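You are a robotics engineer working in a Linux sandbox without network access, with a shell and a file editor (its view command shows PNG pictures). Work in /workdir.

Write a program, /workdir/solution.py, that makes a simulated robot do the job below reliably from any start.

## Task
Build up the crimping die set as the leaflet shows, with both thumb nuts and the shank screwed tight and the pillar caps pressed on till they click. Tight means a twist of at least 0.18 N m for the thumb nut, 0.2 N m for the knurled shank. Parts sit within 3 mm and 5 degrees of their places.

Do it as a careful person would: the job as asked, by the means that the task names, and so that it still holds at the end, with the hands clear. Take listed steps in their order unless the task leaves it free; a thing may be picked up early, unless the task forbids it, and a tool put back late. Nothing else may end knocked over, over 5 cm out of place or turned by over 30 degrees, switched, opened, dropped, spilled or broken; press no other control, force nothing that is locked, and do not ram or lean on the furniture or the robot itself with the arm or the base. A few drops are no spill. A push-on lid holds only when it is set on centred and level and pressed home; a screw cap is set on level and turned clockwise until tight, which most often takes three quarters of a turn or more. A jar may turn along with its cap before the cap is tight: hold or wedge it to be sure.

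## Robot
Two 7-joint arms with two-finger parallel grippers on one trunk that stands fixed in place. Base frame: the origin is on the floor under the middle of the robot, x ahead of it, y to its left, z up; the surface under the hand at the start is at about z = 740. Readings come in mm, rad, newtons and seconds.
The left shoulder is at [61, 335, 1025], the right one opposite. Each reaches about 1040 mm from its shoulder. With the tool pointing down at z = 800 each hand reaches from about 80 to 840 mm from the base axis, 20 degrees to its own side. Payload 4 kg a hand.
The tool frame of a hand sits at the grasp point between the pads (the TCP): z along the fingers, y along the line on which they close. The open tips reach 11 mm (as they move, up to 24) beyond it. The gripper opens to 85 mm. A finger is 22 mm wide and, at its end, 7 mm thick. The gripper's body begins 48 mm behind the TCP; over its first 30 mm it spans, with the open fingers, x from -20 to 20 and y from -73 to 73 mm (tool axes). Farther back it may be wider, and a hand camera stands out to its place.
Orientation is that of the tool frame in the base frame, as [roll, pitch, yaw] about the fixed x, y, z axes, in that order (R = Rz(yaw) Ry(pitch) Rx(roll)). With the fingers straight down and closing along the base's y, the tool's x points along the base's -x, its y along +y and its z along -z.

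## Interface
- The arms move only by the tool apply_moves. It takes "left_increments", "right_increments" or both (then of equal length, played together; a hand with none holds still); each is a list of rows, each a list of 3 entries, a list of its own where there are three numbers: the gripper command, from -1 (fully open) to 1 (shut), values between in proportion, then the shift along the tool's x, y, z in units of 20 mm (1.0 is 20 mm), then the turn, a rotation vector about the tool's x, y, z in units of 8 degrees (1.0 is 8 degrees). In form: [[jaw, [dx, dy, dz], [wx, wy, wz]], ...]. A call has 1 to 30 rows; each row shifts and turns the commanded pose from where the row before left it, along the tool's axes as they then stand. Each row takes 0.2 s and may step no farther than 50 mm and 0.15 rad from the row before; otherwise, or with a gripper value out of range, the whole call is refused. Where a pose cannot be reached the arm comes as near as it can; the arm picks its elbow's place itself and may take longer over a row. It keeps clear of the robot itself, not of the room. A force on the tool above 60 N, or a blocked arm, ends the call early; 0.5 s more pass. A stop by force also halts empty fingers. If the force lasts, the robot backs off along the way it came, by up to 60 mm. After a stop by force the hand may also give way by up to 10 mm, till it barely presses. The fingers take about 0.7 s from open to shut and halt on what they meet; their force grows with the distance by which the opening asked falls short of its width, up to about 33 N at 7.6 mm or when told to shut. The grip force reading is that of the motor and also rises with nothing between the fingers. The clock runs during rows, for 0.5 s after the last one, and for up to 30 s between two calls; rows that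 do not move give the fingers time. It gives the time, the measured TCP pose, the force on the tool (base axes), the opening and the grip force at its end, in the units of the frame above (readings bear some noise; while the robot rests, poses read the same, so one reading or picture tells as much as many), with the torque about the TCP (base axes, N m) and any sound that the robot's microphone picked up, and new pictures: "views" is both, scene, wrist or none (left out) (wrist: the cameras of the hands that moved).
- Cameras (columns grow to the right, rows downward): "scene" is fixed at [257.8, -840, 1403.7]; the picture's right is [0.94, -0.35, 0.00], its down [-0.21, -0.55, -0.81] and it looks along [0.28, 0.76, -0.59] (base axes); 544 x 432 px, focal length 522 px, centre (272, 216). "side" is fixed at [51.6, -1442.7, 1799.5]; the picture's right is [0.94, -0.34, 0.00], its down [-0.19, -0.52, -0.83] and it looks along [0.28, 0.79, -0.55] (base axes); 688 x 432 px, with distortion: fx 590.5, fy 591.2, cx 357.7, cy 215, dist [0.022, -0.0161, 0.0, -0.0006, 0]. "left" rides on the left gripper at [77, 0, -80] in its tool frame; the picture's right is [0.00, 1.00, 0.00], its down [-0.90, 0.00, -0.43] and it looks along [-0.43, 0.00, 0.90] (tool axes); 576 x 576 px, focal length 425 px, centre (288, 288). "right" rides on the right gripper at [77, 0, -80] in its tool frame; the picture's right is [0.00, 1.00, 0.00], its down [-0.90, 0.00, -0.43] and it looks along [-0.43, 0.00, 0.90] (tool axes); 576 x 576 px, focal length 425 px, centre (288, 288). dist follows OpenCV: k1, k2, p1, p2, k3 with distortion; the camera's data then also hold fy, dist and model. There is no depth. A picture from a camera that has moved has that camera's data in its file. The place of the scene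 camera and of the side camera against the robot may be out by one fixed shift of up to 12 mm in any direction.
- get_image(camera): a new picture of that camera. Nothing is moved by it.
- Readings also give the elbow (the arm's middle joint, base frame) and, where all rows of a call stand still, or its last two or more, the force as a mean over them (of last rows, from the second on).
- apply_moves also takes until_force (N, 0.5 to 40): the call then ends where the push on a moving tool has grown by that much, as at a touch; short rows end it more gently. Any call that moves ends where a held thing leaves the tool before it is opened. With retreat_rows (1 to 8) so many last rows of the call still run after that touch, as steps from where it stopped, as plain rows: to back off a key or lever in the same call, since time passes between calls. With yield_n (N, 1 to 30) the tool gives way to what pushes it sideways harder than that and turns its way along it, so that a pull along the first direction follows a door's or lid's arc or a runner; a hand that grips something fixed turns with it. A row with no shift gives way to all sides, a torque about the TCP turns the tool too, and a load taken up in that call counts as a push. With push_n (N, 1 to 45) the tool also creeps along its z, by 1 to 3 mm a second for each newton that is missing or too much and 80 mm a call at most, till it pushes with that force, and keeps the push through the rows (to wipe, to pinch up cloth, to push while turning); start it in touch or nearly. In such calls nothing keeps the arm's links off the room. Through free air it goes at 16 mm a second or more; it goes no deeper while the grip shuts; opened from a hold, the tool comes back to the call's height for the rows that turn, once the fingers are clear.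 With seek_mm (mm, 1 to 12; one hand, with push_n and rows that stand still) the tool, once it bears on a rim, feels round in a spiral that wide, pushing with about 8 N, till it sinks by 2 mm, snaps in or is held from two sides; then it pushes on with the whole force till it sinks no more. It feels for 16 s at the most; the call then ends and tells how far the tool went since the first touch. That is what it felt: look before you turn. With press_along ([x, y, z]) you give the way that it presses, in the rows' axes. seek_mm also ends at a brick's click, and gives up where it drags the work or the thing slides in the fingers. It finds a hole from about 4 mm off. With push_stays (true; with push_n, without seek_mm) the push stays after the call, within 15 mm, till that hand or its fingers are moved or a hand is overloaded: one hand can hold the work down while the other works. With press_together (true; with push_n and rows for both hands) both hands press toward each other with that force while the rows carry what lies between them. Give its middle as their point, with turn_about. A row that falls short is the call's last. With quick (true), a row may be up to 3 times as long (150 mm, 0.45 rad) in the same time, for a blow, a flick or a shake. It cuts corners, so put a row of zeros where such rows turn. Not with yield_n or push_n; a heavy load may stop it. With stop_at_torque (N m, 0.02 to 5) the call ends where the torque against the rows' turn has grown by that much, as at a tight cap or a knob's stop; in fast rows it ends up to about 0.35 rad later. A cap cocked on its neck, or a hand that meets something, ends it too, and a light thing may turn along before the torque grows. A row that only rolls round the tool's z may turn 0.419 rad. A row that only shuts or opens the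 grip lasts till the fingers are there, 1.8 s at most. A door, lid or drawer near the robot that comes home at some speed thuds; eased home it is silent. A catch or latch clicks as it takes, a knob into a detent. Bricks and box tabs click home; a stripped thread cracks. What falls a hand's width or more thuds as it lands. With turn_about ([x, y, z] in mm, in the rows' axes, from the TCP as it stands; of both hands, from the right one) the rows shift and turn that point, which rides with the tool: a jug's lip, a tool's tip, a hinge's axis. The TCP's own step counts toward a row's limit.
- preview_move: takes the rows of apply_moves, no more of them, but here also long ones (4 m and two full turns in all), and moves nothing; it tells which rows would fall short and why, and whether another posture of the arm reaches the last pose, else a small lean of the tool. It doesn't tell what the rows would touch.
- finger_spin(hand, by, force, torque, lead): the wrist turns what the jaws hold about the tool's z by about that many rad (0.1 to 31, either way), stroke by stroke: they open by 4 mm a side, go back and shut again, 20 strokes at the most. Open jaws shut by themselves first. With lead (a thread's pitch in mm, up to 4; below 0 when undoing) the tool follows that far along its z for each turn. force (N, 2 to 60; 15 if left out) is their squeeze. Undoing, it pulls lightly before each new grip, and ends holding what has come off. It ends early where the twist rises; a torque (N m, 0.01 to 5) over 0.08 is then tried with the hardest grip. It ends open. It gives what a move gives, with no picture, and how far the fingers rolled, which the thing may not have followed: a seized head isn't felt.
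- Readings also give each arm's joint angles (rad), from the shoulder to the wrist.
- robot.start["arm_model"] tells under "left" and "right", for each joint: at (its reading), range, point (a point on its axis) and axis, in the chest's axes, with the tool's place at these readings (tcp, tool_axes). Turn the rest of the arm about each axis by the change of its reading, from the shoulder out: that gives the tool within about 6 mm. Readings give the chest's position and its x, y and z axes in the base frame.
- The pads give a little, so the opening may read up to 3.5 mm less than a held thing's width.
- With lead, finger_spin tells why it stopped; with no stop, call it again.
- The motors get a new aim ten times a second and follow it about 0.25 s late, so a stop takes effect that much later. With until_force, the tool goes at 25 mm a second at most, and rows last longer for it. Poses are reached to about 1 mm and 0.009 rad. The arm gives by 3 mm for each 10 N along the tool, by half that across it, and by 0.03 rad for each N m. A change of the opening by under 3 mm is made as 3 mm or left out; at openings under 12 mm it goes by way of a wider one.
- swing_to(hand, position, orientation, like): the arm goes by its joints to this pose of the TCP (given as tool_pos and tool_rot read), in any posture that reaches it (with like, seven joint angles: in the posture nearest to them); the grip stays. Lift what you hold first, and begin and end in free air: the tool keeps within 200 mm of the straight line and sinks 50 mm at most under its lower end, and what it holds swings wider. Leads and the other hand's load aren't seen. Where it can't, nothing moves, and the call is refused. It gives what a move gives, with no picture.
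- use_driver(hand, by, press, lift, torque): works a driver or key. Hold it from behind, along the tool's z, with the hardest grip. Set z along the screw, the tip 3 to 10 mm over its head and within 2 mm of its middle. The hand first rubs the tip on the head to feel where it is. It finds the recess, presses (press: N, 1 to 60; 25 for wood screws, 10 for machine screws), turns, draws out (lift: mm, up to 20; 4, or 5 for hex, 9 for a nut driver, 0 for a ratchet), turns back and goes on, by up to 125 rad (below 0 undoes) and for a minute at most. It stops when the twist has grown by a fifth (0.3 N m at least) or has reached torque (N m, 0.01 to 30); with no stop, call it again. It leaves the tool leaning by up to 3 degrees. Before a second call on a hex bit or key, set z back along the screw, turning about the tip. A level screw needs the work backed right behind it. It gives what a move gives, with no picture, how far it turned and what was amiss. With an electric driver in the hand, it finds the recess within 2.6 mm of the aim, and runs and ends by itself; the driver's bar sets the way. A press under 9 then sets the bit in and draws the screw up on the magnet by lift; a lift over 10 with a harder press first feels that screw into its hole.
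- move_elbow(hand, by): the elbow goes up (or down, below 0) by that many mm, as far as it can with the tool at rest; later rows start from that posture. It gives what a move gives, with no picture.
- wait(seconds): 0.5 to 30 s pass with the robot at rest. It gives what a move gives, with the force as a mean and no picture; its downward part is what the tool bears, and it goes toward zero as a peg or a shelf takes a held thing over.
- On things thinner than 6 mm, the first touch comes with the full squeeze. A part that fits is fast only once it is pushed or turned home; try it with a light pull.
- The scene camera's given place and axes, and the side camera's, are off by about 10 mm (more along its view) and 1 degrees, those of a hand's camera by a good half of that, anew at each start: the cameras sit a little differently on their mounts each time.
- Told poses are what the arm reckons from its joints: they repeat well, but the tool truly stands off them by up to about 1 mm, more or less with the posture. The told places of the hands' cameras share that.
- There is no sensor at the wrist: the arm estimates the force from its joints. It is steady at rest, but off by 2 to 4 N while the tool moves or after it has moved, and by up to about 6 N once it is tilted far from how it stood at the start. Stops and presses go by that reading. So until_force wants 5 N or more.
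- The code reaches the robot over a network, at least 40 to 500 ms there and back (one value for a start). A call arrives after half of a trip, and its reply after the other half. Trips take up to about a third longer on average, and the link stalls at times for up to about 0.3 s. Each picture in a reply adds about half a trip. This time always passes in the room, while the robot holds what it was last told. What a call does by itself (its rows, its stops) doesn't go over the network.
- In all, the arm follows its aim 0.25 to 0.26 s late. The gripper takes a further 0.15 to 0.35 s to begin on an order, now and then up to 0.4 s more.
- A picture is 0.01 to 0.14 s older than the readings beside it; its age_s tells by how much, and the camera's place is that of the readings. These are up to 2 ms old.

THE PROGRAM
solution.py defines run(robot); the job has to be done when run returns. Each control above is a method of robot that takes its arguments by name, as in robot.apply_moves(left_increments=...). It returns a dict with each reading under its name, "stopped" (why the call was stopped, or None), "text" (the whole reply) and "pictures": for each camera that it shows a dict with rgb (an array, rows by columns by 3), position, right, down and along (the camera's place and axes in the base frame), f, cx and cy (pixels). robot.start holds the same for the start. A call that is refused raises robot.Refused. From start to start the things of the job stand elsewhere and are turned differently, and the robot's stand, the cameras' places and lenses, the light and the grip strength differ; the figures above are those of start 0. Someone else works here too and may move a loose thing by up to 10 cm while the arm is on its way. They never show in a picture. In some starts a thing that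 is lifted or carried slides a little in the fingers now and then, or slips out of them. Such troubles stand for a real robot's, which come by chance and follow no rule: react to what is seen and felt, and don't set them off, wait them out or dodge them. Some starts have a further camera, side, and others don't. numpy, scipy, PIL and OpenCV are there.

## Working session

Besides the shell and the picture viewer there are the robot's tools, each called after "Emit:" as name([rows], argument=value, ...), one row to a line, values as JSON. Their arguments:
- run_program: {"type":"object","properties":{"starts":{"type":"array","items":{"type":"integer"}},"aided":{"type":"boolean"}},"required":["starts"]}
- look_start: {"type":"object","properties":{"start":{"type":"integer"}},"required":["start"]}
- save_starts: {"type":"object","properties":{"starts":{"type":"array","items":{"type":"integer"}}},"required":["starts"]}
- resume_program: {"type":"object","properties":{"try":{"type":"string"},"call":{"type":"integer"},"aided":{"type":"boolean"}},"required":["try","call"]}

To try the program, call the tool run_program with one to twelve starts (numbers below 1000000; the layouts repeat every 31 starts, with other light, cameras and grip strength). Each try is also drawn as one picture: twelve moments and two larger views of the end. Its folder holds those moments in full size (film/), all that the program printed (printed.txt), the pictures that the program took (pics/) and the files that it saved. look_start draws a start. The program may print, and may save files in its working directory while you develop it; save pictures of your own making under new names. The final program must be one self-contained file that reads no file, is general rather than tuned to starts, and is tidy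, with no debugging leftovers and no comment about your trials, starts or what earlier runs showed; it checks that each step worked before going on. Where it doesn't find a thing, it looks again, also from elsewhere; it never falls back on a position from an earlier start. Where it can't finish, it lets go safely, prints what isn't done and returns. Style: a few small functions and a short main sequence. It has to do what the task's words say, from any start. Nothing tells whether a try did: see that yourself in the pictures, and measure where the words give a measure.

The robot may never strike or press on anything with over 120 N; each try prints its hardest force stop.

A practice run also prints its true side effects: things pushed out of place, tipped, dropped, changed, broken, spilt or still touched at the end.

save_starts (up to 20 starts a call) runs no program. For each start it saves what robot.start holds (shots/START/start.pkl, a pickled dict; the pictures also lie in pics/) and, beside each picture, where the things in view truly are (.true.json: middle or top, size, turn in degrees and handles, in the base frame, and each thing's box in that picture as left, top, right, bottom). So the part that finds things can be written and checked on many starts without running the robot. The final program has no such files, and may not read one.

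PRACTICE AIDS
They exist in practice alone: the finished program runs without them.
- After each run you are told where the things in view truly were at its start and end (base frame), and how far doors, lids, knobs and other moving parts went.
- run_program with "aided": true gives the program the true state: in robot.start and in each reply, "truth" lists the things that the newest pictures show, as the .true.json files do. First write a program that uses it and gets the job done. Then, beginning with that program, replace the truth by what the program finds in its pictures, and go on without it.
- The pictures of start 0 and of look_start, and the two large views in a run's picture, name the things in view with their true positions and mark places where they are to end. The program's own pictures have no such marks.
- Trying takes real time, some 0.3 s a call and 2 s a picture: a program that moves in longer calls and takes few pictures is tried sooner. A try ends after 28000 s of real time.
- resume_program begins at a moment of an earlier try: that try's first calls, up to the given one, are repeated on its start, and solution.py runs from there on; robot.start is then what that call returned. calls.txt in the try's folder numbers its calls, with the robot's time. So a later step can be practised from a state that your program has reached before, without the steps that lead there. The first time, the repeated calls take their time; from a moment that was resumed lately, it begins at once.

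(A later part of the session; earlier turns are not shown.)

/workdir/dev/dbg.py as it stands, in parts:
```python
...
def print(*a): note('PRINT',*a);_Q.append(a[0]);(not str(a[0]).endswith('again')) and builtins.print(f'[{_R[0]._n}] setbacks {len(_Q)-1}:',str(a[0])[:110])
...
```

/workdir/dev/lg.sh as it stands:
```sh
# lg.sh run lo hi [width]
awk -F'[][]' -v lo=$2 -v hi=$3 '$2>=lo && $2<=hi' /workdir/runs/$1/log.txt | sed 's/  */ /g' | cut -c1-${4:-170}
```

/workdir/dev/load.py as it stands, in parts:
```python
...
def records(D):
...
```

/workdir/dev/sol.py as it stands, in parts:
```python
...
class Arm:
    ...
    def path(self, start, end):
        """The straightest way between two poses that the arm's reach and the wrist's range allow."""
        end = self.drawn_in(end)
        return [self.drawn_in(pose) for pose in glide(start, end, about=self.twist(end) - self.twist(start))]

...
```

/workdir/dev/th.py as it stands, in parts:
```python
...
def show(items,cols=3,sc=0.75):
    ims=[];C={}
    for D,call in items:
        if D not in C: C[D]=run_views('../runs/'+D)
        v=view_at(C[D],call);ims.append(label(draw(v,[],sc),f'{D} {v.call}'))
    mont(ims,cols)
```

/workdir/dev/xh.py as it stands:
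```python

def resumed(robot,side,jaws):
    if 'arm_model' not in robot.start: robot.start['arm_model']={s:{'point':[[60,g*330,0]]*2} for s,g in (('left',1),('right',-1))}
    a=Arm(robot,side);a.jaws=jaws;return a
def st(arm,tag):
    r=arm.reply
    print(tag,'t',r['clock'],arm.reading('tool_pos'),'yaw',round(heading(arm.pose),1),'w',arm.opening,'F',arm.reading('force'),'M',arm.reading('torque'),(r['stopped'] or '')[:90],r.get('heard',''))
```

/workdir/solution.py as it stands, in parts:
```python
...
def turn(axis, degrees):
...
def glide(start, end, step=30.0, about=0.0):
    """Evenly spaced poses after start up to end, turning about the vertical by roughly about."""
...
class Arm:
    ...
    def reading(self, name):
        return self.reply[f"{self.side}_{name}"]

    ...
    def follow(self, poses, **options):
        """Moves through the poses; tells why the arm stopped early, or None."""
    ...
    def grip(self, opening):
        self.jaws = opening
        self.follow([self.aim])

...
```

```bash
cd /workdir/dev; sh lg.sh 020_start39 380 860 200 | cut -c1-190 | awk 'NR<22 || NR>28'; echo; sh lg.sh 020_start42 640 1040 200| cut -c1-190 | awk 'NR<25 || NR>32'
```

```text
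[382] sighted [ 0.44 -0.14 0. ] 0.67 w 25.6 21.8
[385] hold [ 0. -0.16 -1. 0. 0. 0. ] 0.43 0.76 25.6
[388] hold [-0. -0.08 -1.17 0. -0. 0. ] 0.36 0.77 25.6
[390] lowered 0.0 [ 0.39 -0.01 6. 0.07 -0.11 0.09] [-3.5, 1.0, 3.5]
[392] hold [ 0. 0.07 -0.23 0. 0. -0. ] 0.76 0.77 24.0
[395] strokes left tilt 0 sweep 120 cpu 1
[484] stroke 5.67 [-0.14 -0.17 -0.09 0.01 -0.08 0.01 -0.09 -0.17 0.01 -0.07 -0.08 -0.03] -0.05 0.05
[499] stroke 6.0 [-0.06 0.16 0.33 0.3 0.08 -0.15 -0.2 0.09 -0.06 -0.06 -0.15 0.15] -0.05 0.28
[514] stroke 6.33 [-0.03 -0.07 0.06 0.13 -0.03 0.02 -0.29 0.02 0.14 0.03 -0.1 -0.04] -0.05 0.14
[529] stroke 6.67 [ 0.07 -0.07 -0.03 0.17 0.12 -0.11 -0.11 0.1 0.08 0.02 -0.14 0. ] -0.05 0.17
[544] stroke 7.0 [-0.1 -0.14 -0.1 0.04 -0.03 0.05 -0.15 0.28 0.07 -0.01 -0.12 -0.07] -0.05 0.16
[559] stroke 7.33 [-0.08 -0.1 -0.37 0. -0.08 -0.11 -0.28 0.14 0.2 -0.02 -0.16 -0.18] -0.05 0.13
[574] stroke 7.67 [-0.02 -0.1 -0.25 0.2 0.02 -0.03 -0.15 0.06 -0.08 -0.17 -0.24 -0.28] -0.05 0.12
[589] stroke 8.0 [-0.02 -0.1 -0.31 0.07 0.05 -0.2 -0.26 0.07 0.14 -0.08 -0.03 -0.14] -0.05 0.14
[604] stroke 8.33 [ 0.12 -0.13 -0.16 0.08 0.09 -0.09 -0.21 0.17 0.05 -0.06 -0.11 -0.26] -0.06 0.17
[619] stroke 8.67 [ 0.05 -0.12 -0.22 0.15 0.1 -0.01 -0.11 0.02 0.21 0.04 -0.04 -0.23] -0.06 0.19
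[634] stroke 9.0 [-0.06 -0.07 -0.32 0.1 0.05 0.06 -0.09 -0.11 0.14 0.01 0.11 -0.1 ] -0.06 0.16
[649] stroke 9.33 [-0.02 -0.09 -0.21 0.13 -0.04 0. -0.03 -0.04 0.09 -0.03 -0.04 -0.1 ] -0.06 0.11
[664] stroke 9.67 [-0.06 -0.13 -0.27 0.15 0. -0.03 -0.05 -0.27 0.07 0.04 0.01 -0.2 ] -0.06 0.13
[664] PRINT the thumb nut would not come tight; looking again
[676] miss 1.4 0.22
[825] stroke 6.0 [-0.01 -0.14 -0.05 -0.13 0.12 -0.08 -0.08 -0.3 -0.01 0.04 -0.13 -0.12] -0.13 0.16
[840] stroke 6.33 [ 0.13 -0.13 -0.07 -0.12 0.22 -0.02 -0.09 -0.12 0.04 0.18 0.1 -0.07] -0.13 0.28
[855] stroke 6.67 [ 0.19 0.07 0.02 -0.16 0.22 0.13 -0.01 -0.09 -0.03 0.09 0.02 -0.07] -0.13 0.28
[858] confirm [-0.03 -0.04 0.09 -0. -0.05 0. ] 0.81

[644] confirm [ 0.01 -0.04 -0.34 0.03 0.02 0. ] 0.79
[647] == MOVE punch[597, -216, 763] -> punch[635, -72, 806] FIT right tilt 0 twist 3 -99 spare 14 cost 8 cpu 1
[651] sighted [0.21 0.35 0. ] 0.84 w 28.7 0.1
[656] sighted [-0.22 0.15 0. ] 0.82 w 14.7 21.3
[659] hold [ 0. 0.03 0.26 -0.01 -0. 0. ] 0.84 0.87 14.7
[662] hold [ 0. 0.28 0.04 -0. 0. -0. ] 0.73 0.81 14.7
[664] lowered 0.2 [-0.31 0.14 0.2 -0.11 0.11 -0.13] [0.3, -0.3, 4.3]
[666] hold [ 0. -0.25 0.07 0. 0. -0. ] 0.7 0.88 14.7
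[671] confirm [ 0.08 -0.36 0.39 0.12 0.03 0. ] 0.8
[674] == MOVE backP[371, -144, 745] -> backP[635, -50, 834] FIT right tilt 0 twist 20 64 spare 14 cost 6 cpu 0
[678] sighted [0.36 0.43 0.16] 0.9 w 43.8 0.1
[683] sighted [ 0.27 -0.26 -0.13] 0.93 w 30.1 20.5
[686] hold [-0.22 0.22 0.52 -0. 0.28 0.07] 0.87 0.96 30.1
[689] hold [-0.58 0.09 0.46 0. 0.03 0.03] 0.87 0.95 30.1
[691] lowered -0.2 [ 0.06 -0.49 -0.2 -0.07 0. -0.14] [0.0, -1.1, -3.8]
[693] hold [-0.59 0.08 0.74 0. -0.02 -0.02] 0.83 0.96 30.1
[698] confirm [-0.35 0.34 0.2 -0.02 0.26 0.19] 0.95
[701] == MOVE shank[589, 301, 756] -> shank[635, -50, 855] FIT left tilt 0 twist 3 4 spare 14 cost 7 cpu 0
[705] flip -16.35
[705] sighted [-0.06 -0.79 0. ] 0.64 w 40.2 0.0
[710] sighted [-0.2 0.42 -0. ] 0.66 w 26.9 20.5
[713] hold [-0. 0.34 0.53 0. 0. 0. ] 0.51 0.67 26.9
[716] hold [0. 0.05 0.29 0. 0. 0. ] 0.7 0.74 26.9
[718] lowered -0.6 [ 0.42 0.09 6.9 -0. -0.06 -0.18] [-1.1, 0.4, 3.9]
[864] stroke 8.0 [-0.19 -0.21 -0.1 -0.13 -0.25 -0.04 -0.14 -0.18 -0.05 -0.19 -0.21 -0.03] -0.21 0.15
[879] stroke 8.5 [-0.12 -0.25 -0.27 -0.22 -0.31 -0.08 -0.17 -0.32 -0.25 0.08 -0.36 -0.09] -0.21 0.16
[894] stroke 9.0 [-0.07 -0.26 -0.07 -0.07 -0.19 -0.14 -0.09 -0.32 0.06 -0.18 -0.16 -0.01] -0.21 0.18
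[909] stroke 9.5 [ 0.05 -0.14 0. -0.02 -0.31 -0.06 -0.03 -0.23 -0.14 -0.01 -0.14 -0.04] -0.21 0.21
[909] PRINT the knurled shank would not come tight; looking again
[949] FALLEN knurled shank
[963] close looks [616.9 -50.2 780.04] 4
[963] at goal? [-0.07 -0.23 -0.28 -0.01 0.04 0. ] 0.63 81.89
[965] SURVEY 26 s cap[662, -274, 749] stand[722, -270, 755] cap[668, -212, 749] shank[635, -50, 855] missing []
[966] strokes right tilt 0 sweep 180 cpu 1
[1031] stroke 5.5 [ 0.37 -0.04 0.07 0.3 0.11 0.09 0.25 -0.1 0.19 0.2 0.02 0.25] 0.05 0.25
```

```bash
cd /workdir/dev; sh lg.sh 020_start54 135 152 220; python3 - <<'E'
from th import *
show([('020_start54',c) for c in (146,150,198,201,204,207)],3,0.8)
E
```

```text
[136] confirm [ 0.06 0.09 -0.33 -0.04 0.03 0.62] 0.92
[139] == MOVE guide[777, -1, 745] -> guide[635, -100, 765] FIT left tilt 30 twist -70 -65 spare 14 cost 16 cpu 0
[143] sighted [-1.54 -0.85 0.17] 0.97 w 34.0 0.1
[148] sighted [ 0.68 0.11 -0.08] 0.93 w 20.1 34.1
[151] PRINT a part slipped out of the left hand; looking again
```

View /workdir/dev/m.png

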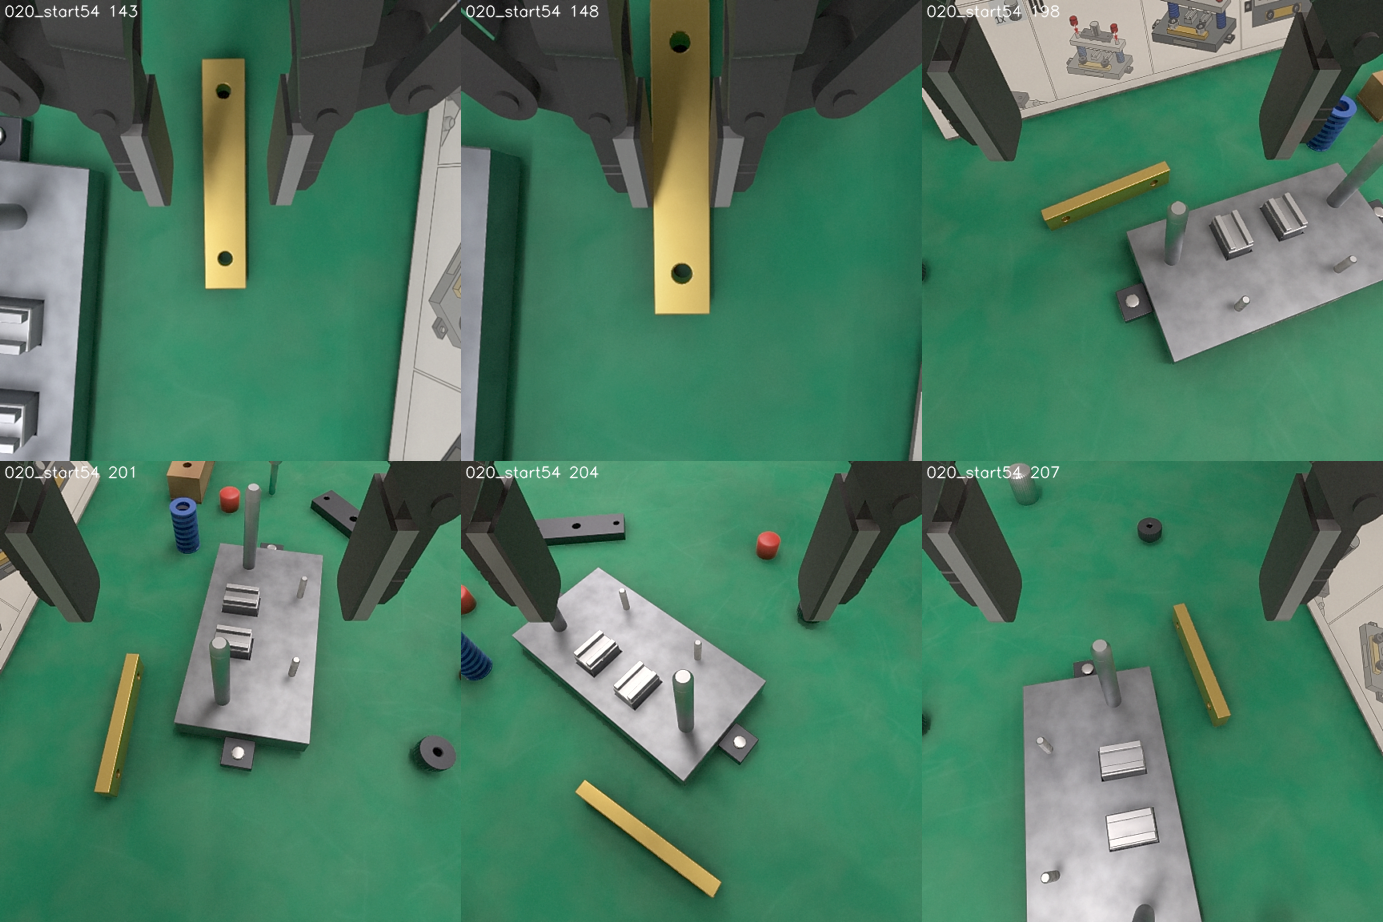

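```bash
cd /workdir/runs; for d in 020_*; do echo "== $d"; grep -E 'strokes |stroke ' $d/log.txt | sed 's/  */ /g' | awk '{ if ($2=="strokes") printf "\n%s %s t%s s%s:", $1,$3,$5,$7; else printf " %s(%s|%s)", $3, $(NF-1), $NF }'; echo; done | cut -c1-220
```

```text
== 020_start22

[263] left t0 s120: 5.67(-0.02|0.02) 6.0(-0.02|0.45) 6.33(-0.02|0.44)
[411] left t0 s120: 5.67(-0.01|0.07) 6.0(-0.01|0.52) 6.33(-0.01|0.45)
[724] left t0 s180: 5.5(-0.09|0.07) 6.0(-0.09|0.42) 6.5(-0.08|0.39)
== 020_start24

[474] right t0 s120: 5.67(-0.08|0.11) 6.0(-0.08|0.39) 6.33(-0.08|0.33)
[622] left t0 s120: 5.67(-0.19|0.03) 6.0(-0.19|0.26) 6.33(-0.19|0.33)
[936] left t8 s140: 5.44(-0.26|0.1) 5.83(-0.26|0.26) 6.22(-0.25|0.32)
== 020_start27

[250] right t0 s120: 5.67(0.06|0.09) 6.0(0.06|0.37) 6.33(0.06|0.32)
[398] left t0 s120: 5.67(0.1|0.05) 6.0(0.1|0.29) 6.33(0.1|0.27)
[779] left t0 s180: 5.5(0.12|0.04) 6.0(0.12|0.25) 6.5(0.12|0.16) 7.0(0.11|0.31) 7.5(0.11|0.31)
== 020_start34

[211] left t0 s120: 5.67(0.02|0.13) 6.0(0.02|0.29) 6.33(0.02|0.36)
[358] left t0 s120: 5.67(0.01|0.04) 6.0(0.01|0.36) 6.33(0.01|0.38)
[671] left t0 s180: 5.5(-0.06|0.11) 6.0(-0.06|0.33) 6.5(-0.06|0.31)
== 020_start37

[336] left t0 s120: 5.67(0.04|0.14) 6.0(0.04|0.4) 6.33(0.04|0.37)
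[484] left t0 s120: 5.67(0.07|0.03) 6.0(0.07|0.39) 6.33(0.07|0.44)
[796] right t0 s180: 5.5(-0.06|0.09) 6.0(-0.06|0.51) 6.5(-0.06|0.35)
== 020_start39

[248] left t0 s120: 5.67(-0.07|0.11) 6.0(-0.08|0.25) 6.33(-0.08|0.2)
[395] left t0 s120: 5.67(-0.05|0.05) 6.0(-0.05|0.28) 6.33(-0.05|0.14) 6.67(-0.05|0.17) 7.0(-0.05|0.16) 7.33(-0.05|0.13) 7.67(-0.05|0.12) 8.0(-0.05|0.14) 8.33(-0.06|0.17) 8.67(-0.06|0.19) 9.0(-0.06|0.16) 9.33(-0.06|0.11) 
[721] left t0 s120: 5.67(-0.13|0.23) 6.0(-0.13|0.16) 6.33(-0.13|0.28) 6.67(-0.13|0.28)
[1281] left t0 s180: 5.5(-0.13|0.12) 6.0(-0.14|0.26) 6.5(-0.14|0.28)
== 020_start41

[224] right t0 s120: 5.67(-0.0|0.18) 6.0(-0.01|0.5)
[356] right t0 s120: 5.67(-0.03|0.09) 6.0(-0.03|0.51) 6.33(-0.03|0.45)
[676] left t16 s100: 5.56(0.05|0.1) 5.83(0.05|0.3) 6.11(0.05|0.43)
== 020_start42

[190] left t0 s120: 5.67(-0.08|0.02) 6.0(-0.08|0.11) 6.33(-0.09|0.18) 6.67(-0.09|0.21)
[412] left t0 s120: 5.67(-0.18|0.09) 6.0(-0.18|0.28) 6.33(-0.19|0.19)
[724] left t0 s180: 5.5(-0.2|0.07) 6.0(-0.2|0.2) 6.5(-0.2|0.17) 7.0(-0.2|0.13) 7.5(-0.21|0.19) 8.0(-0.21|0.15) 8.5(-0.21|0.16) 9.0(-0.21|0.18) 9.5(-0.21|0.21)
[966] right t0 s180: 5.5(0.05|0.25) 6.0(0.04|0.19) 6.5(0.05|0.27) 7.0(0.04|0.22)
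== 020_start48

[295] left t0 s120: 5.67(0.01|0.07) 6.0(0.0|0.23) 6.33(0.01|0.27)
[443] left t0 s120: 5.67(0.02|0.06) 6.0(0.02|0.21) 6.33(0.02|0.22)
[781] left t0 s180: 5.5(0.07|0.09) 6.0(0.07|0.21) 6.5(0.07|0.23)
== 020_start54

== 020_start56

[188] left t0 s120: 5.67(0.32|0.02) 6.0(0.32|0.4) 6.33(0.32|0.51)
[335] left t0 s120: 5.67(0.31|-0.0) 6.0(0.31|0.42) 6.33(0.31|0.49)
[709] left t0 s180: 5.5(0.34|0.18) 6.0(0.35|0.46) 6.5(0.34|0.44)
== 020_start57

[296] left t0 s120: 5.67(0.06|0.05) 6.0(0.06|0.21) 6.33(0.06|0.3)
[443] left t0 s120: 5.67(0.07|0.06) 6.0(0.07|0.26) 6.33(0.07|0.25)
[843] left t0 s180: 5.5(0.03|0.11) 6.0(0.03|0.33) 6.5(0.03|0.27)
```

```bash
cd /workdir/dev; cat x3.py; grep -l finger_spin ../runs/*/calls.txt; python3 - <<'E'
from th import *
for D in sorted(glob.glob('../runs/0[01]*')):
    if not os.path.exists(D+'/rec.pkl'): continue
    try: R=records(D)
    except Exception as e: continue
    for i,(n,k,r) in enumerate(R):
        if n=='finger_spin' or 'stop_at_torque' in k: print(D[8:],i,n,{a:b for a,b in k.items() if 'incre' not in a},r['stopped'],'|',r['text'].split('\n')[0][:200] if n=='finger_spin' else '')
R=records('../runs/017_start1')
for n,k,r in R[::-1]:
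    if r.get('truth'): print(r['truth']);break
E
```

```text
def run(robot):
    a=resumed(robot,'left',0);st(a,'start')
    def yaw():
        t=robot.get_image(camera='left')['truth']
        t=t['things'] if isinstance(t,dict) and 'things' in t else t
        if isinstance(t,dict): t=[x for v in t.values() for x in (v['things'] if isinstance(v,dict) else v)]
        return [int(x['yaw']) for x in t if 'shank' in x['name']][:1]
    p=a.aim;out=[]
    for i in range(1,31):
        a.move(p@turn('z',3*i));out.append((3*i,*yaw(),a.reading('torque')[2]))
    print(out)
    for k in range(3): a.reply=robot.wait(seconds=2);print(a.reading('torque')[2],end=' ')
    for name,step,dz in (('8/row',8,0),('8/row',8,0),('23/row',23,0),('23/row',23,0),('deep',8,-9),('high',8,12)):
        a.grip(33);a.move(shift(z=dz)@p@turn('z',-90));a.grip(0);q=a.aim
        a.follow([q@turn('z',step*i) for i in range(1,int(170/step))]);print(name,yaw(),a.reading('torque')[2],a.reply.get('heard'))
    a.grip(33);a.move(p)
    for tq in (0.2,0.25,0.3,0.4):
        r=robot.finger_spin(hand='left',by=2.0,torque=tq,lead=0.2);print(tq,r['text'][r['text'].index('fingers rolled'):].replace('\n','|'),yaw())
../runs/008_start0/calls.txt
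../runs/009_start0/calls.txt
../runs/011_start0/calls.txt
../runs/015_start2/calls.txt
008_start0 130 finger_spin {'hand': 'right', 'by': 3.0, 'torque': 0.3, 'lead': 1.0, 'force': 20} None | clock: 201.2
008_start0 133 finger_spin {'hand': 'right', 'by': 3.0, 'torque': 0.3, 'lead': 1.0, 'force': 20} None | clock: 220.2
008_start0 136 finger_spin {'hand': 'right', 'by': 3.0, 'torque': 0.3, 'lead': 1.0, 'force': 20} None | clock: 246.5
008_start0 139 finger_spin {'hand': 'right', 'by': 3.0, 'torque': 0.3, 'lead': 1.0, 'force': 20} None | clock: 272.3
008_start0 142 finger_spin {'hand': 'right', 'by': 3.0, 'torque': 0.3, 'lead': 1.0, 'force': 20} None | clock: 297.5
008_start0 145 finger_spin {'hand': 'right', 'by': 3.0, 'torque': 0.3, 'lead': 1.0, 'force': 20} None | clock: 323.1
008_start0 148 finger_spin {'hand': 'right', 'by': 3.0, 'torque': 0.3, 'lead': 1.0, 'force': 20} None | clock: 348.6
008_start0 151 finger_spin {'hand': 'right', 'by': 3.0, 'torque': 0.3, 'lead': 1.0, 'force': 20} None | clock: 374.2
008_start0 176 finger_spin {'hand': 'left', 'by': 3.0, 'torque': 0.3, 'lead': 1.0, 'force': 20} None | clock: 424.4
008_start0 179 finger_spin {'hand': 'left', 'by': 3.0, 'torque': 0.3, 'lead': 1.0, 'force': 20} None | clock: 443.4
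008_start0 182 finger_spin {'hand': 'left', 'by': 3.0, 'torque': 0.3, 'lead': 1.0, 'force': 20} None | clock: 471.0
008_start0 185 finger_spin {'hand': 'left', 'by': 3.0, 'torque': 0.3, 'lead': 1.0, 'force': 20} None | clock: 490.5
008_start0 188 finger_spin {'hand': 'left', 'by': 3.0, 'torque': 0.3, 'lead': 1.0, 'force': 20} None | clock: 523.5
008_start0 191 finger_spin {'hand': 'left', 'by': 3.0, 'torque': 0.3, 'lead': 1.0, 'force': 20} the grip shut on nothing | clock: 527.5
008_start0 194 finger_spin {'hand': 'left', 'by': 3.0, 'torque': 0.3, 'lead': 1.0, 'force': 20} the jaws are shut, and hold nothing | clock: 531.7
008_start0 197 finger_spin {'hand': 'left', 'by': 3.0, 'torque': 0.3, 'lead': 1.0, 'force': 20} the jaws are shut, and hold nothing | clock: 535.9
[{'name': 'brass strip guide', 'centre': [585.0, 50.0, 765.0], 'size': [110.0, 20.0, 10.0], 'yaw': 90.0, 'tilt': 0, 'foot_top_z': [760.0, 770.0]}, {'name': 'punch plate', 'centre': [635.0, 50.0, 828.0], 'size': [176.0, 44.0, 46.0], 'yaw': 90.0, 'tilt': 0, 'foot_top_z': [805.0, 851.0]}, {'name': 'backing plate', 'centre': [634.0, 51.0, 834.0], 'size': [100.0, 30.0, 10.0], 'yaw': 90.0, 'tilt': 0, 'foot_top_z': [829.0, 839.0]}, {'name': 'grooved anvil', 'centre': [635.0, 28.0, 763.0], 'size': [20.0, 30.0, 23.0], 'yaw': -89.0, 'tilt': 0, 'foot_top_z': [752.0, 775.0]}, {'name': 'blue die spring', 'centre': [636.0, -20.0, 782.0], 'size': [25.0, 25.0, 45.0], 'yaw': 82.0, 'tilt': 0, 'foot_top_z': [760.0, 805.0]}, {'name': 'curling punch', 'centre': [635.0, 29.0, 806.0], 'size': [15.0, 15.0, 46.0], 'yaw': -66.0, 'tilt': 0, 'foot_top_z': [783.0, 829.0]}, {'name': 'grooved anvil', 'centre': [635.0, 73.0, 763.0], 'size': [20.0, 30.0, 23.0], 'yaw': 90.0, 'tilt': 0, 'foot_top_z': [752.0, 775.0]}, {'name': 'blue die spring',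 'centre': [636.0, 121.0, 782.0], 'size': [25.0, 25.0, 45.0], 'yaw': -104.0, 'tilt': 0, 'foot_top_z': [760.0, 805.0]}, {'name': 'curling punch', 'centre': [635.0, 73.0, 806.0], 'size': [15.0, 15.0, 46.0], 'yaw': 2.0, 'tilt': 0, 'foot_top_z': [783.0, 829.0]}, {'name': 'thumb nut', 'centre': [585.0, 10.0, 777.0], 'size': [26.0, 26.0, 15.0], 'yaw': -33.0, 'tilt': 0, 'foot_top_z': [770.0, 785.0]}, {'name': 'red pillar cap', 'centre': [635.0, 120.0, 833.0], 'size': [22.0, 22.0, 18.0], 'yaw': 165.0, 'tilt': 0, 'foot_top_z': [824.0, 842.0]}, {'name': 'thumb nut', 'centre': [585.0, 90.0, 777.0], 'size': [26.0, 26.0, 15.0], 'yaw': 125.0, 'tilt': 0, 'foot_top_z': [770.0, 785.0]}, {'name': 'red pillar cap', 'centre': [635.0, -20.0, 832.0], 'size': [22.0, 22.0, 18.0], 'yaw': 169.0, 'tilt': 0, 'foot_top_z': [823.0, 841.0]}, {'name': 'knurled shank', 'centre': [635.0, 51.0, 855.0], 'size': [27.0, 27.0, 32.0], 'yaw': -168.0, 'tilt': 0, 'foot_top_z': [839.0, 871.0]}]
```

```bash
cd /workdir/dev; python3 - <<'E'
from th import *
# per screw job: grip force, and mean / std of torque in near-end readings vs idle
for D in sorted(glob.glob('../runs/020*')+glob.glob('../runs/017*')):
    L=[l for l in open(D+'/log.txt') if ' stroke ' in l]
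    if not L: continue
    R=records(D);out=[]
    for l in L:
        c=int(l[1:l.index(']')]);tw=np.array(l[l.index('[',2)+1:l.rindex(']')].split(),float);idle=float(l.split()[-2])
        side=[a for a in R[c][1] if 'incre' in a][0].split('_')[0]
        out.append((float(l.split()[2]),side[0],R[c-2][2][side+'_grip_force'],tw.mean()-idle,tw.std()))
    print(D[8:],' '.join(f"{'| '+s+str(round(g)) if t<5.7 else ''} {m:.2f}±{sd:.2f}" for t,s,g,m,sd in out)[:330])
E
```

```text
017_start1 | l41 0.07±0.11  0.27±0.22  0.23±0.22 | l41 0.02±0.07  0.29±0.21  0.29±0.19 | l40 0.01±0.05  0.33±0.11  0.40±0.10
017_start11 | l30 0.03±0.11  0.23±0.17  0.19±0.19 | l30 -0.03±0.07  0.23±0.23  0.15±0.17
017_start12 | l26 0.01±0.07  0.19±0.15  0.15±0.17 | l27 -0.01±0.07  0.22±0.16  0.20±0.16 | l27 0.00±0.09  0.19±0.13  0.18±0.10
017_start14 | l21 0.01±0.08  0.10±0.14  0.14±0.13 | l22 -0.00±0.10  0.10±0.10  0.05±0.08  0.03±0.12  0.12±0.16  0.16±0.11 | l21 0.02±0.07  0.17±0.05  0.12±0.10
017_start15 | l27 0.03±0.07  0.07±0.16  0.12±0.15 | l27 0.06±0.07  0.18±0.13  0.18±0.15 | r27 0.01±0.06  0.20±0.06  0.17±0.07
017_start20 | l34 -0.01±0.10  0.14±0.21  0.15±0.21 | l34 -0.02±0.09  0.22±0.19  0.17±0.18 | l34 0.05±0.11  0.24±0.12  0.31±0.08
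017_start3 | l40 0.01±0.10  0.20±0.20  0.22±0.21 | l41 0.03±0.06  0.25±0.22  0.19±0.23
017_start5 | l37 0.04±0.05  0.20±0.20  0.23±0.22 | l37 -0.06±0.05  0.23±0.18  0.19±0.21 | l37 -0.01±0.07  0.26±0.08  0.31±0.09
017_start8 | l30 0.00±0.09  0.18±0.23  0.15±0.25 | l30 0.03±0.08  0.13±0.19  0.14±0.18 | l31 0.01±0.11  0.20±0.12  0.14±0.11
020_start22 | l42 -0.04±0.05  0.23±0.21  0.22±0.20 | l42 0.01±0.05  0.25±0.23  0.19±0.22 | l42 0.02±0.04  0.31±0.09  0.29±0.10
020_start24 | r27 0.01±0.09  0.16±0.19  0.18±0.14 | l27 -0.03±0.06  0.14±0.11  0.15±0.15 | l27 0.04±0.06  0.12±0.14  0.26±0.05
020_start27 | r27 0.03±0.06  0.20±0.14  0.17±0.16 | l27 -0.00±0.05  0.12±0.16  0.10±0.13 | l26 -0.05±0.08  0.11±0.12  0.08±0.11  0.18±0.12  0.19±0.11
020_start34 | l27 0.03±0.10  0.13±0.15  0.16±0.19 | l28 -0.02±0.06  0.16±0.19  0.15±0.18 | l28 -0.01±0.10  0.21±0.11  0.18±0.14
020_start37 | l38 -0.01±0.16  0.17±0.20  0.15±0.20 | l38 -0.05±0.07  0.22±0.17  0.15±0.25 | r38 0.01±0.07  0.32±0.14  0.23±0.10
020_start39 | l22 0.03±0.07  0.13±0.11  0.11±0.10 | l22 -0.02±0.06  0.09±0.17  0.04±0.11  0.06±0.10  0.03±0.12  -0.04±0.15  -0.04±0.14  -0.02±0.13  0.02±0.13  0.05±0.13  0.04±0.12  0.03±0.08  -0.00±0.13 | l22 0.12±0.12  0.06±0.10  0.13±0.12  0.16±0.11 | l22 0.02±0.08  0.17±0.07  0.17±0.10
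020_start41 | r41 0.10±0.08  0.26±0.22 | r41 -0.03±0.12  0.25±0.25  0.22±0.21 | l41 0.04±0.06  0.12±0.17  0.33±0.12
020_start42 | l21 -0.08±0.09  0.01±0.11  0.03±0.14  0.07±0.15 | l21 0.01±0.07  0.08±0.16  0.09±0.10 | l20 0.01±0.06  0.09±0.10  0.07±0.09  0.05±0.07  0.08±0.09  0.07±0.07  0.01±0.12  0.09±0.10  0.12±0.10 | r21 0.09±0.14  0.08±0.11  0.11±0.17  0.10±0.12
020_start48 | l23 0.01±0.05  0.10±0.12  0.09±0.16 | l23 0.02±0.04  0.12±0.09  0.09±0.12 | l23 0.03±0.06  0.16±0.06  0.15±0.07
020_start56 | l42 -0.05±0.06  0.23±0.19  0.23±0.27 | l42 -0.10±0.11  0.22±0.20  0.22±0.25 | l42 0.07±0.11  0.32±0.12  0.26±0.16
020_start57 | l26 -0.02±0.06  0.10±0.11  0.14±0.16 | l27 -0.03±0.09  0.09±0.16  0.08±0.14 | l27 0.00±0.09  0.25±0.07  0.23±0.04
```

```bash
cd /workdir/runs; cat 015_start2/printed.txt | cut -c1-1500; echo; cat 011_start0/printed.txt | cut -c1-400 | head -30; grep -n "def resumed" -A12 ../dev/xh.py; cd ../dev; python3 - <<'E'
from th import *
R=records('../runs/020_start42')
for i in range(768,800):
    n,k,r=R[i];print(i,n,len(k.get('left_increments',[])),r['clock'],r['left_width'],r['left_grip_force'],r['left_force'],r['left_torque'],r['left_tool_pos'],r['left_joint angles'][-1])
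E
```

```text
start t 1284.3 [635.7, 0.5, 874.5] yaw -85.1 w 26.8 F [-0.6, 0.2, 1.1] M [-0.09, -0.12, -0.05]  
[(3, -43, 0.04), (6, -46, 0.1), (9, -49, -0.09), (12, -52, -0.12), (15, -55, -0.07), (18, -58, 0.04), (21, -61, -0.09), (24, -64, -0.03), (27, -67, -0.05), (30, -70, 0.04), (33, -73, 0.06), (36, -73, 0.03), (39, -73, -0.1), (42, -73, -0.1), (45, -73, 0.04), (48, -74, 0.17), (51, -77, 0.16), (54, -79, 0.17), (57, -81, 0.27), (60, -83, 0.37), (63, -84, 0.26), (66, -84, 0.16), (69, -85, 0.12), (72, -85, 0.15), (75, -85, 0.04), (78, -85, 0.05), (81, -86, 0.18), (84, -86, 0.14), (87, -86, 0.19), (90, -86, 0.12)]
0.06 0.05 0.06 8/row [-86] 0.15 None
8/row [-88] 0.02 None
23/row [-89] -0.02 None
23/row [-89] 0.02 None
deep [-90] -0.13 None
high [-91] 0.2 None
0.2 fingers rolled: 0.122|strokes: 2|stopped: the twist at the wrist rose to the torque asked for [-91]
0.25 fingers rolled: 0.733|strokes: 4|stopped: the twist at the wrist rose to the torque asked for [-91]
0.3 fingers rolled: 0.663|strokes: 2|stopped: the twist at the wrist rose to the torque asked for [-91]
0.4 fingers rolled: 2.007|strokes: 3 [-93]

start t 192.1 [584.3, -62.2, 806.4] yaw 75.2 w 24.4 F [-0.3, -1.2, -0.3] M [-0.03, 0.02, 0.05]  
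0 [-0.14, 0.07, 0.05, -0.13, 0.02] F [-2.5, 3.1, -1.1] w 25.7 
1 [-0.14, 0.07, -0.13, 0.05, 0.0] F [0.4, 4.6, -2.3] w 24.1 
2 [-0.04, -0.07, 0.07, -0.05, -0.05] F [-0.9, 3.7, -1.8] w 25.7 
3 [-0.21, -0.05, 0.03, 0.2, -0.05] F [-3.0, 3.3, -0.8] w 25.7 
4 [0.1, -0.16, -0.01, -0.04, -0.01] F [-2.2, 2.8, -1.6] w 24.1 
5 [-0.06, -0.08, -0.02, 0.04, -0.06] F [-0.6, 4.4, -1.0] w 25.7 
6 [-0.12, -0.04, -0.15, -0.07, -0.09] F [-3.1, 3.4, -1.0] w 25.7 
7 [-0.15, -0.01, -0.03, 0.03, -0.09] F [-0.6, 4.5, -0.7] w 24.1 
8 [0.06, -0.02, -0.04, -0.07, -0.09] F [-1.1, 3.8, -0.7] w 25.7 
9 [-0.17, -0.14, -0.15, -0.09, -0.18] F [1.1, 5.5, -1.7] w 25.7 
10 [-0.1, 0.12, -0.05, -0.01, 0.03] F [-4.8, 4.7, -0.3] w 24.1 
11 [-0.01, 0.12, -0.15, 0.09, -0.08] F [-1.6, 5.9, -0.9] w 6.9 stopped in row 4 (right hand): the force on the tool passed its limit at 92 N (the readings are from after the stop); the commanded pose is now the measured one
12 [-0.03, -0.13, -0.31, -0.23, -0.21] F [13.2, 28.6, 3.7] w 18.8 
13 [-0.03, -0.26, -0.18, -0.25, 0.11] F [-1.5, 0.6, 0.4] w 0.0 stopped in row 4 (right hand): the held thing left the tool; the commanded pose is now the measured one
14 [-0.19, -0.15, 0.03, -0.14, -0.13] F [-3.9, -1.8, 16.3] w 0.0 stopped in row 4 (right hand): the force on the tool passed its limit at 65 N (the readings are from after the stop); the commanded pose is now the measured one
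15 [-0.14, 0.0, 0.04, -0.11, 0.0] F [1.8, 9.5, -23.8] w 24.1 stopped in row 4 (right hand): the force on the tool passed its limit at 60 N (the readings are from after the stop); the commanded pose is now the measured one
16 [-0.05, -0.09, -0.15, 0.01, -0.06] F [-3.2, -1.1, 2.6] w 0.0 stopped in row 3 (right hand): the force on the tool passed its limit at 62 N (the readings are from after the stop); the commanded pose is now the measured one
17 [0.01, -0.19, 0.05, 0.17, -0.11] F [-3.9, 1.6, -2.3] w 26.1 
18 [-0.05, 0.02, -0.09, -0.25, -0.05] F [-2.1, 1.3, -0.8] w 24.1 
19 [-0.12, -0.11, -0.02, -0.08, -0.26] F [-2.9, 2.8, -1.1] w 25.7 
20 [0.08, -0.02, -0.07, -0.18, -0.06] F [-1.6, 0.6, 1.5] w 25.7 
21 [0.04, 0.02, -0.05, 0.06, -0.07] F [-2.6, 2.1, -0.9] w 24.1 
22 [-0.12, -0.02, -0.24, -0.05, 0.24] F [-2.7, 1.2, -1.0] w 25.7 
23 [-0.26, 0.31, 0.04, 0.14, 0.39] F [0.4, 3.4, -0.4] w 24.4 
chest axes: [[1.0, 0.0, 0.0], [0.0, 1.0, 0.0], [0.0, 0.0, 1.0]]
stops so far: 4, the hardest at 92 N
fingers rolled: 0.384
strokes: 2
stopped: the twist at the wrist rose to the torque asked for [-3.14, 0.0, 1.092] 13.199999999999932
2:def resumed(robot,side,jaws):
3-    if 'arm_model' not in robot.start: robot.start['arm_model']={s:{'point':[[60,g*330,0]]*2} for s,g in (('left',1),('right',-1))}
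4-    a=Arm(robot,side);a.jaws=jaws;return a
5-def st(arm,tag):
6-    r=arm.reply
7-    print(tag,'t',r['clock'],arm.reading('tool_pos'),'yaw',round(heading(arm.pose),1),'w',arm.opening,'F',arm.reading('force'),'M',arm.reading('torque'),(r['stopped'] or '')[:90],r.get('heard',''))
768 apply_moves 1 1377.1 26.9 20.7 [-0.6, -0.4, -0.1] [0.08, -0.2, -0.25] [633.9, -50.2, 876.1] -0.346
769 apply_moves 24 1382.5 26.9 20.3 [0.3, -0.5, -0.4] [0.25, 0.07, -0.23] [634.7, -50.0, 875.5] 2.658
770 apply_moves 1 1383.7 33.6 0.1 [0.5, -1.0, -0.6] [0.34, 0.12, -0.2] [634.7, -50.1, 875.6] 2.658
771 apply_moves 23 1388.8 33.6 0.1 [-0.6, -0.1, -0.6] [0.27, -0.14, -0.22] [633.6, -50.4, 876.1] -0.347
772 apply_moves 1 1390.0 26.9 20.7 [-0.1, -0.5, -0.6] [0.32, -0.09, -0.15] [633.6, -50.4, 875.1] -0.346
773 apply_moves 24 1395.3 26.9 20.8 [1.7, 0.2, -1.5] [0.13, 0.15, -0.32] [634.8, -50.5, 874.4] 2.656
774 apply_moves 1 1396.5 33.6 0.0 [0.9, 0.9, -1.4] [0.08, 0.16, -0.34] [634.8, -50.4, 874.5] 2.656
775 apply_moves 23 1401.7 33.6 0.0 [0.4, -0.1, 0.3] [0.28, 0.16, -0.14] [634.0, -51.0, 874.5] -0.353
776 apply_moves 1 1403.0 26.9 20.8 [0.5, -0.1, 0.3] [0.3, 0.17, -0.13] [634.2, -50.7, 874.6] -0.351
777 apply_moves 2 1404.0 26.9 20.4 [-0.4, 0.1, 0.2] [0.18, -0.05, -0.09] [634.2, -50.6, 874.5] -0.096
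778 apply_moves 2 1404.9 26.9 21.2 [0.5, -0.3, -0.3] [0.31, 0.09, -0.2] [634.2, -50.6, 874.5] 0.152
779 apply_moves 2 1405.9 26.9 20.9 [0.6, 0.2, 0.3] [0.22, -0.03, -0.25] [634.2, -50.7, 874.4] 0.4
780 apply_moves 2 1406.8 26.9 20.7 [-0.3, 0.5, 0.9] [0.32, 0.1, -0.27] [634.2, -50.7, 874.4] 0.648
781 apply_moves 2 1407.8 26.9 20.9 [-0.8, 0.2, 0.0] [0.3, -0.21, -0.18] [634.3, -50.7, 874.3] 0.899
782 apply_moves 2 1408.8 26.9 20.4 [-0.3, -0.5, -1.3] [0.38, -0.06, -0.24] [634.3, -50.7, 874.3] 1.162
783 apply_moves 2 1409.7 26.9 20.8 [-0.8, 0.1, -0.4] [0.42, -0.17, -0.19] [634.3, -50.7, 874.2] 1.414
784 apply_moves 2 1410.7 26.9 20.8 [-0.8, -0.8, -1.2] [0.39, -0.05, -0.17] [634.3, -50.7, 874.2] 1.662
785 apply_moves 2 1411.6 26.9 21.0 [0.0, 0.2, 0.9] [0.21, 0.18, -0.22] [634.2, -50.7, 874.1] 1.909
786 apply_moves 2 1412.6 26.9 20.5 [0.2, 0.3, 0.1] [0.3, -0.07, -0.24] [634.2, -50.8, 874.0] 2.162
787 apply_moves 2 1413.5 26.9 20.5 [1.0, 0.4, 0.1] [-0.09, 0.35, -0.19] [634.2, -50.8, 874.0] 2.409
788 apply_moves 2 1414.5 26.9 20.4 [1.1, -0.5, -1.2] [0.3, 0.09, -0.08] [634.5, -50.6, 873.8] 2.655
789 apply_moves 1 1415.7 33.6 0.1 [0.5, -0.4, -1.3] [0.27, 0.08, -0.18] [634.6, -50.6, 873.8] 2.662
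790 apply_moves 23 1421.0 33.6 0.1 [0.4, -0.3, -0.3] [0.2, 0.08, -0.15] [634.4, -49.9, 874.2] -0.356
791 apply_moves 1 1422.1 26.9 20.4 [0.2, -0.5, -0.2] [0.24, 0.12, -0.13] [634.0, -50.6, 874.1] -0.356
792 apply_moves 2 1423.1 26.2 20.6 [0.8, -1.7, -0.8] [0.42, 0.05, -0.24] [634.0, -50.4, 873.9] -0.106
793 apply_moves 2 1424.0 26.9 21.2 [0.5, -1.5, -0.3] [0.31, -0.23, -0.1] [634.4, -50.5, 873.7] 0.141
794 apply_moves 2 1425.8 26.2 20.7 [0.9, 0.2, -0.5] [0.2, 0.08, -0.06] [634.2, -49.7, 873.4] 0.405
795 apply_moves 2 1426.9 26.9 20.9 [1.9, 1.1, -1.4] [0.3, -0.05, -0.13] [634.4, -49.6, 873.9] 0.658
796 apply_moves 2 1427.8 26.9 20.5 [0.8, 1.4, -0.3] [0.08, -0.18, 0.05] [634.6, -50.0, 873.9] 0.901
797 apply_moves 2 1428.8 26.2 20.7 [2.5, -0.4, 0.6] [0.21, 0.05, -0.16] [634.7, -50.3, 873.6] 1.154
798 apply_moves 2 1429.9 26.9 20.7 [2.3, -0.8, -1.1] [0.18, -0.2, -0.12] [634.5, -50.1, 874.4] 1.407
799 apply_moves 2 1431.0 26.9 20.5 [2.8, -0.6, -0.9] [0.16, -0.12, -0.06] [634.9, -50.2, 874.4] 1.653
```

```bash
cd /workdir/dev; grep sighted ../runs/014_start2/*.txt | tail -2 | cut -c1-200; cat > x5.py <<'E'
def run(robot):
    a=resumed(robot,SIDE,0);st(a,'start');print(a.reading('grip_force'))
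    def yaw():
        t=robot.get_image(camera=SIDE)['truth']
        return min((x for x in t if NAME in x['name']),key=lambda x:norm(x['centre']-a.aim[:3,3]))['yaw']
    p=a.aim;out=[];y0=yaw();ang=0;lag=0
    while ang<175 and lag<25:
        ang+=8 if lag<1.5 and not out[-1:]==['x'] else 4
        a.follow([p@turn('z',ang)]);y=(y0-yaw()+20)%360-20;lag=ang-y;out.append((ang,y,a.reading('torque')[2]))
    print(out)
    W=a.opening
    def back():
        a.grip(W+7);a.follow(glide(a.aim,p,about=120));a.grip(0)
    if lag<25:
        back();out=[];y1=yaw();ang=0;lag=0;print('regrip',(y0-y1)%360)
        while ang<175 and lag<25:
            ang+=3
            a.follow([p@turn('z',ang)]);y=(y1-yaw()+20)%360-20;lag=ang-y;out.append((ang,y,a.reading('torque')[2]))
        print(out);y0=y1
    for k in range(3):
        back()
        for i in range(1,12): a.follow([p@turn('z',15*i-7.5),p@turn('z',15*i)])
        print('stroke',(y0-yaw())%360)
    a.grip(W+7);a.follow(glide(a.aim,p@turn('z',90)))
    for tq in (0.2,0.2,0.25,0.25,0.3,0.3,0.4):
        r=robot.finger_spin(hand=SIDE,by=1.5,torque=tq,lead=0.1,force=60);print(tq,r['text'][r['text'].index('fingers rolled'):].replace('\n','|'),(y0-yaw())%360)
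E
(cat src/*.py xh.py; echo "def note(*a): pass"; echo "SIDE,NAME='left','shank'"; cat x5.py) > ../solution.py; sed -n 775,780p ../runs/020_start42/calls.txt
```

```text
775 1401.7 s apply_moves
776 1403.0 s apply_moves
777 1404.0 s apply_moves
778 1404.9 s apply_moves
779 1405.9 s apply_moves
780 1406.8 s apply_moves
```

```bash
cd /workdir/dev; head -5 ../runs/020_start42/calls.txt; wc -l ../runs/020_start42/calls.txt; grep -n "1403.0\|1401.7\|1404.0" ../runs/020_start42/calls.txt
```

```text
1 3.0 s swing_to
2 6.3 s swing_to
3 9.5 s apply_moves
4 10.2 s apply_moves
5 10.3 s get_image
1154 ../runs/020_start42/calls.txt
775:775 1401.7 s apply_moves
776:776 1403.0 s apply_moves
777:777 1404.0 s apply_moves
```

Emit:
resume_program(try="020_start42", call=776, aided=true)

```text
start 42: the program ran to its end; ended at 1618 s after 136 calls; force stops 0; side effects: none; picture: runs/021_start42/film.png
truly, at the start (base frame, mm): brass strip guide middle [532.0, 197.0, 745.0], turned 12.0 degrees; punch plate middle [694.0, -500.0, 763.0], turned -35.0 degrees; backing plate middle [371.0, -144.0, 745.0], turned -130.0 degrees; grooved anvil middle [689.0, 246.0, 751.0], turned -70.0 degrees; blue die spring middle [652.0, 119.0, 762.0], turned 152.0 degrees; curling punch middle [612.0, -353.0, 763.0], turned -16.0 degrees; grooved anvil middle [716.0, -44.0, 751.0], turned -79.0 degrees; blue die spring middle [621.0, 177.0, 762.0], turned -85.0 degrees; curling punch middle [597.0, -216.0, 763.0], turned -47.0 degrees; thumb nut middle [693.0, 61.0, 747.0], turned -77.0 degrees; red pillar cap middle [668.0, -212.0, 749.0], turned -164.0 degrees; thumb nut middle [545.0, 145.0, 747.0], turned 100.0 degrees; red pillar cap middle [662.0, -273.0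, 749.0], turned 31.0 degrees; knurled shank middle [589.0, 302.0, 756.0], turned -163.0 degrees; crimping die set leaflet middle [861.0, 0.0, 873.0], turned -88.0 degrees
truly, at the end (base frame, mm): brass strip guide middle [586.0, -50.0, 765.0], turned -90.0 degrees; punch plate middle [635.0, -51.0, 828.0], turned 90.0 degrees; backing plate middle [636.0, -50.0, 834.0], turned -90.0 degrees; grooved anvil middle [636.0, -28.0, 763.0], turned -90.0 degrees; blue die spring middle [636.0, -120.0, 782.0], turned 112.0 degrees; curling punch middle [635.0, -29.0, 806.0], turned 87.0 degrees; grooved anvil middle [635.0, -72.0, 763.0], turned -89.0 degrees; blue die spring middle [634.0, 20.0, 782.0], turned -97.0 degrees; curling punch middle [635.0, -72.0, 806.0], turned -138.0 degrees; thumb nut middle [585.0, -90.0, 777.0], turned -81.0 degrees; red pillar cap middle [668.0, -212.0, 749.0], turned -164.0 degrees; thumb nut middle [585.0, -10.0, 777.0], turned 94.0 degrees; red pillar cap middle [662.0, -273.0, 749.0], turned 31.0 degrees; knurled shank middle [635.0, -51.0, 855.0], turned 149.0 degrees; crimping die set leaflet middle [861.0, 0.0, 873.0], turned -88.0 degrees
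start t 1403.0 [634.2, -50.6, 874.6] yaw -9.9 w 26.9 F [0.5, -0.1, 0.3] M [0.3, 0.17, -0.13]  
21.3
[(8, 8.0, -0.07), (16, 16.0, -0.09), (24, 24.0, -0.23), (32, 32.0, -0.22), (40, 40.0, -0.39), (48, 48.0, -0.18), (56, 56.0, -0.19), (64, 64.0, -0.19), (72, 72.0, -0.14), (80, 80.0, -0.28), (88, 88.0, -0.19), (96, 96.0, -0.28), (104, 104.0, -0.21), (112, 112.0, -0.31), (120, 120.0, -0.16), (128, 128.0, -0.19), (136, 136.0, -0.44), (144, 144.0, -0.32), (152, 152.0, -0.26), (160, 160.0, -0.17), (168, 168.0, -0.11), (176, 176.0, 0.02)]
regrip 176.0
[(3, 1.0, -0.17), (6, 1.0, -0.09), (9, 1.0, -0.2), (12, 1.0, -0.12), (15, 2.0, 0.04), (18, 4.0, 0.0), (21, 7.0, 0.09), (24, 9.0, -0.01), (27, 10.0, 0.04), (30, 11.0, 0.01), (33, 12.0, -0.12), (36, 12.0, 0.0), (39, 12.0, 0.03)]
stroke 16.0
stroke 18.0
stroke 19.0
0.2 fingers rolled: 0.035|strokes: 2|stopped: the twist at the wrist rose to the torque asked for 19.0
0.2 fingers rolled: 0.017|strokes: 2|stopped: the twist at the wrist rose to the torque asked for 18.0
0.25 fingers rolled: 0.367|strokes: 2|stopped: the twist at the wrist rose to the torque asked for 19.0
0.25 fingers rolled: 0.297|strokes: 2|stopped: the twist at the wrist rose to the torque asked for 19.0
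0.3 fingers rolled: 0.506|strokes: 2|stopped: the twist at the wrist rose to the torque asked for 20.0
0.3 fingers rolled: 0.035|strokes: 2|stopped: the twist at the wrist rose to the torque asked for 19.0
0.4 fingers rolled: 1.501|strokes: 2 21.0
```

```bash
cd /workdir/dev; python3 - <<'E'
from th import *
R=records('../runs/014_start2');print(max(r.get('left_grip_force',0) for n,k,r in R))
E
grep -E "stroke" ../runs/020_start56/log.txt | cut -c1-150;  grep -E "stroke" ../runs/020_start42/log.txt | head -6| cut -c1-150
```

```text
26.0
[188] strokes left tilt 0 sweep 120 cpu 1
[277] stroke 5.67 [0.34 0.25 0.36 0.22 0.33 0.23 0.32 0.31 0.2  0.17 0.23 0.33] 0.32 0.02
[292] stroke 6.0 [0.74 0.65 0.36 0.61 0.66 0.66 0.73 0.41 0.14 0.76 0.61 0.32] 0.32 0.4
[307] stroke 6.33 [1.02 0.83 0.54 0.07 0.08 0.68 0.73 0.49 0.36 0.67 0.74 0.44] 0.32 0.51
[335] strokes left tilt 0 sweep 120 cpu 1
[424] stroke 5.67 [ 0.3   0.3   0.28  0.26  0.13  0.14  0.08 -0.03  0.17  0.28  0.24  0.34] 0.31 -0.0
[439] stroke 6.0 [0.26 0.52 0.67 0.73 0.67 0.5  0.24 0.16 0.77 0.76 0.46 0.62] 0.31 0.42
[454] stroke 6.33 [0.69 0.69 0.36 0.12 1.09 0.73 0.42 0.31 0.35 0.65 0.54 0.38] 0.31 0.49
[709] strokes left tilt 0 sweep 180 cpu 1
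[774] stroke 5.5 [0.49 0.37 0.36 0.22 0.52 0.5  0.42 0.3  0.26 0.37 0.48 0.59] 0.34 0.18
[789] stroke 6.0 [0.75 0.72 0.82 0.47 0.57 0.76 0.55 0.57 0.75 0.53 0.88 0.7 ] 0.35 0.46
[804] stroke 6.5 [0.49 0.89 0.74 0.57 0.76 0.41 0.53 0.66 0.36 0.65 0.75 0.42] 0.34 0.44
[190] strokes left tilt 0 sweep 120 cpu 1
[279] stroke 5.67 [-0.31 -0.15 -0.22  0.03 -0.14 -0.1  -0.24 -0.21 -0.18 -0.16 -0.17 -0.05] -0.08 0.02
[294] stroke 6.0 [-0.08 -0.03  0.04 -0.07 -0.03 -0.29 -0.07  0.   -0.05 -0.28  0.1  -0.03] -0.08 0.11
[309] stroke 6.33 [-0.2   0.15 -0.08 -0.16 -0.09 -0.35  0.13  0.02 -0.01 -0.19  0.09 -0.06] -0.09 0.18
[324] stroke 6.67 [-0.17  0.07  0.01  0.07 -0.06 -0.28  0.25 -0.03  0.03 -0.27  0.    0.08] -0.09 0.21
[412] strokes left tilt 0 sweep 120 cpu 1
```

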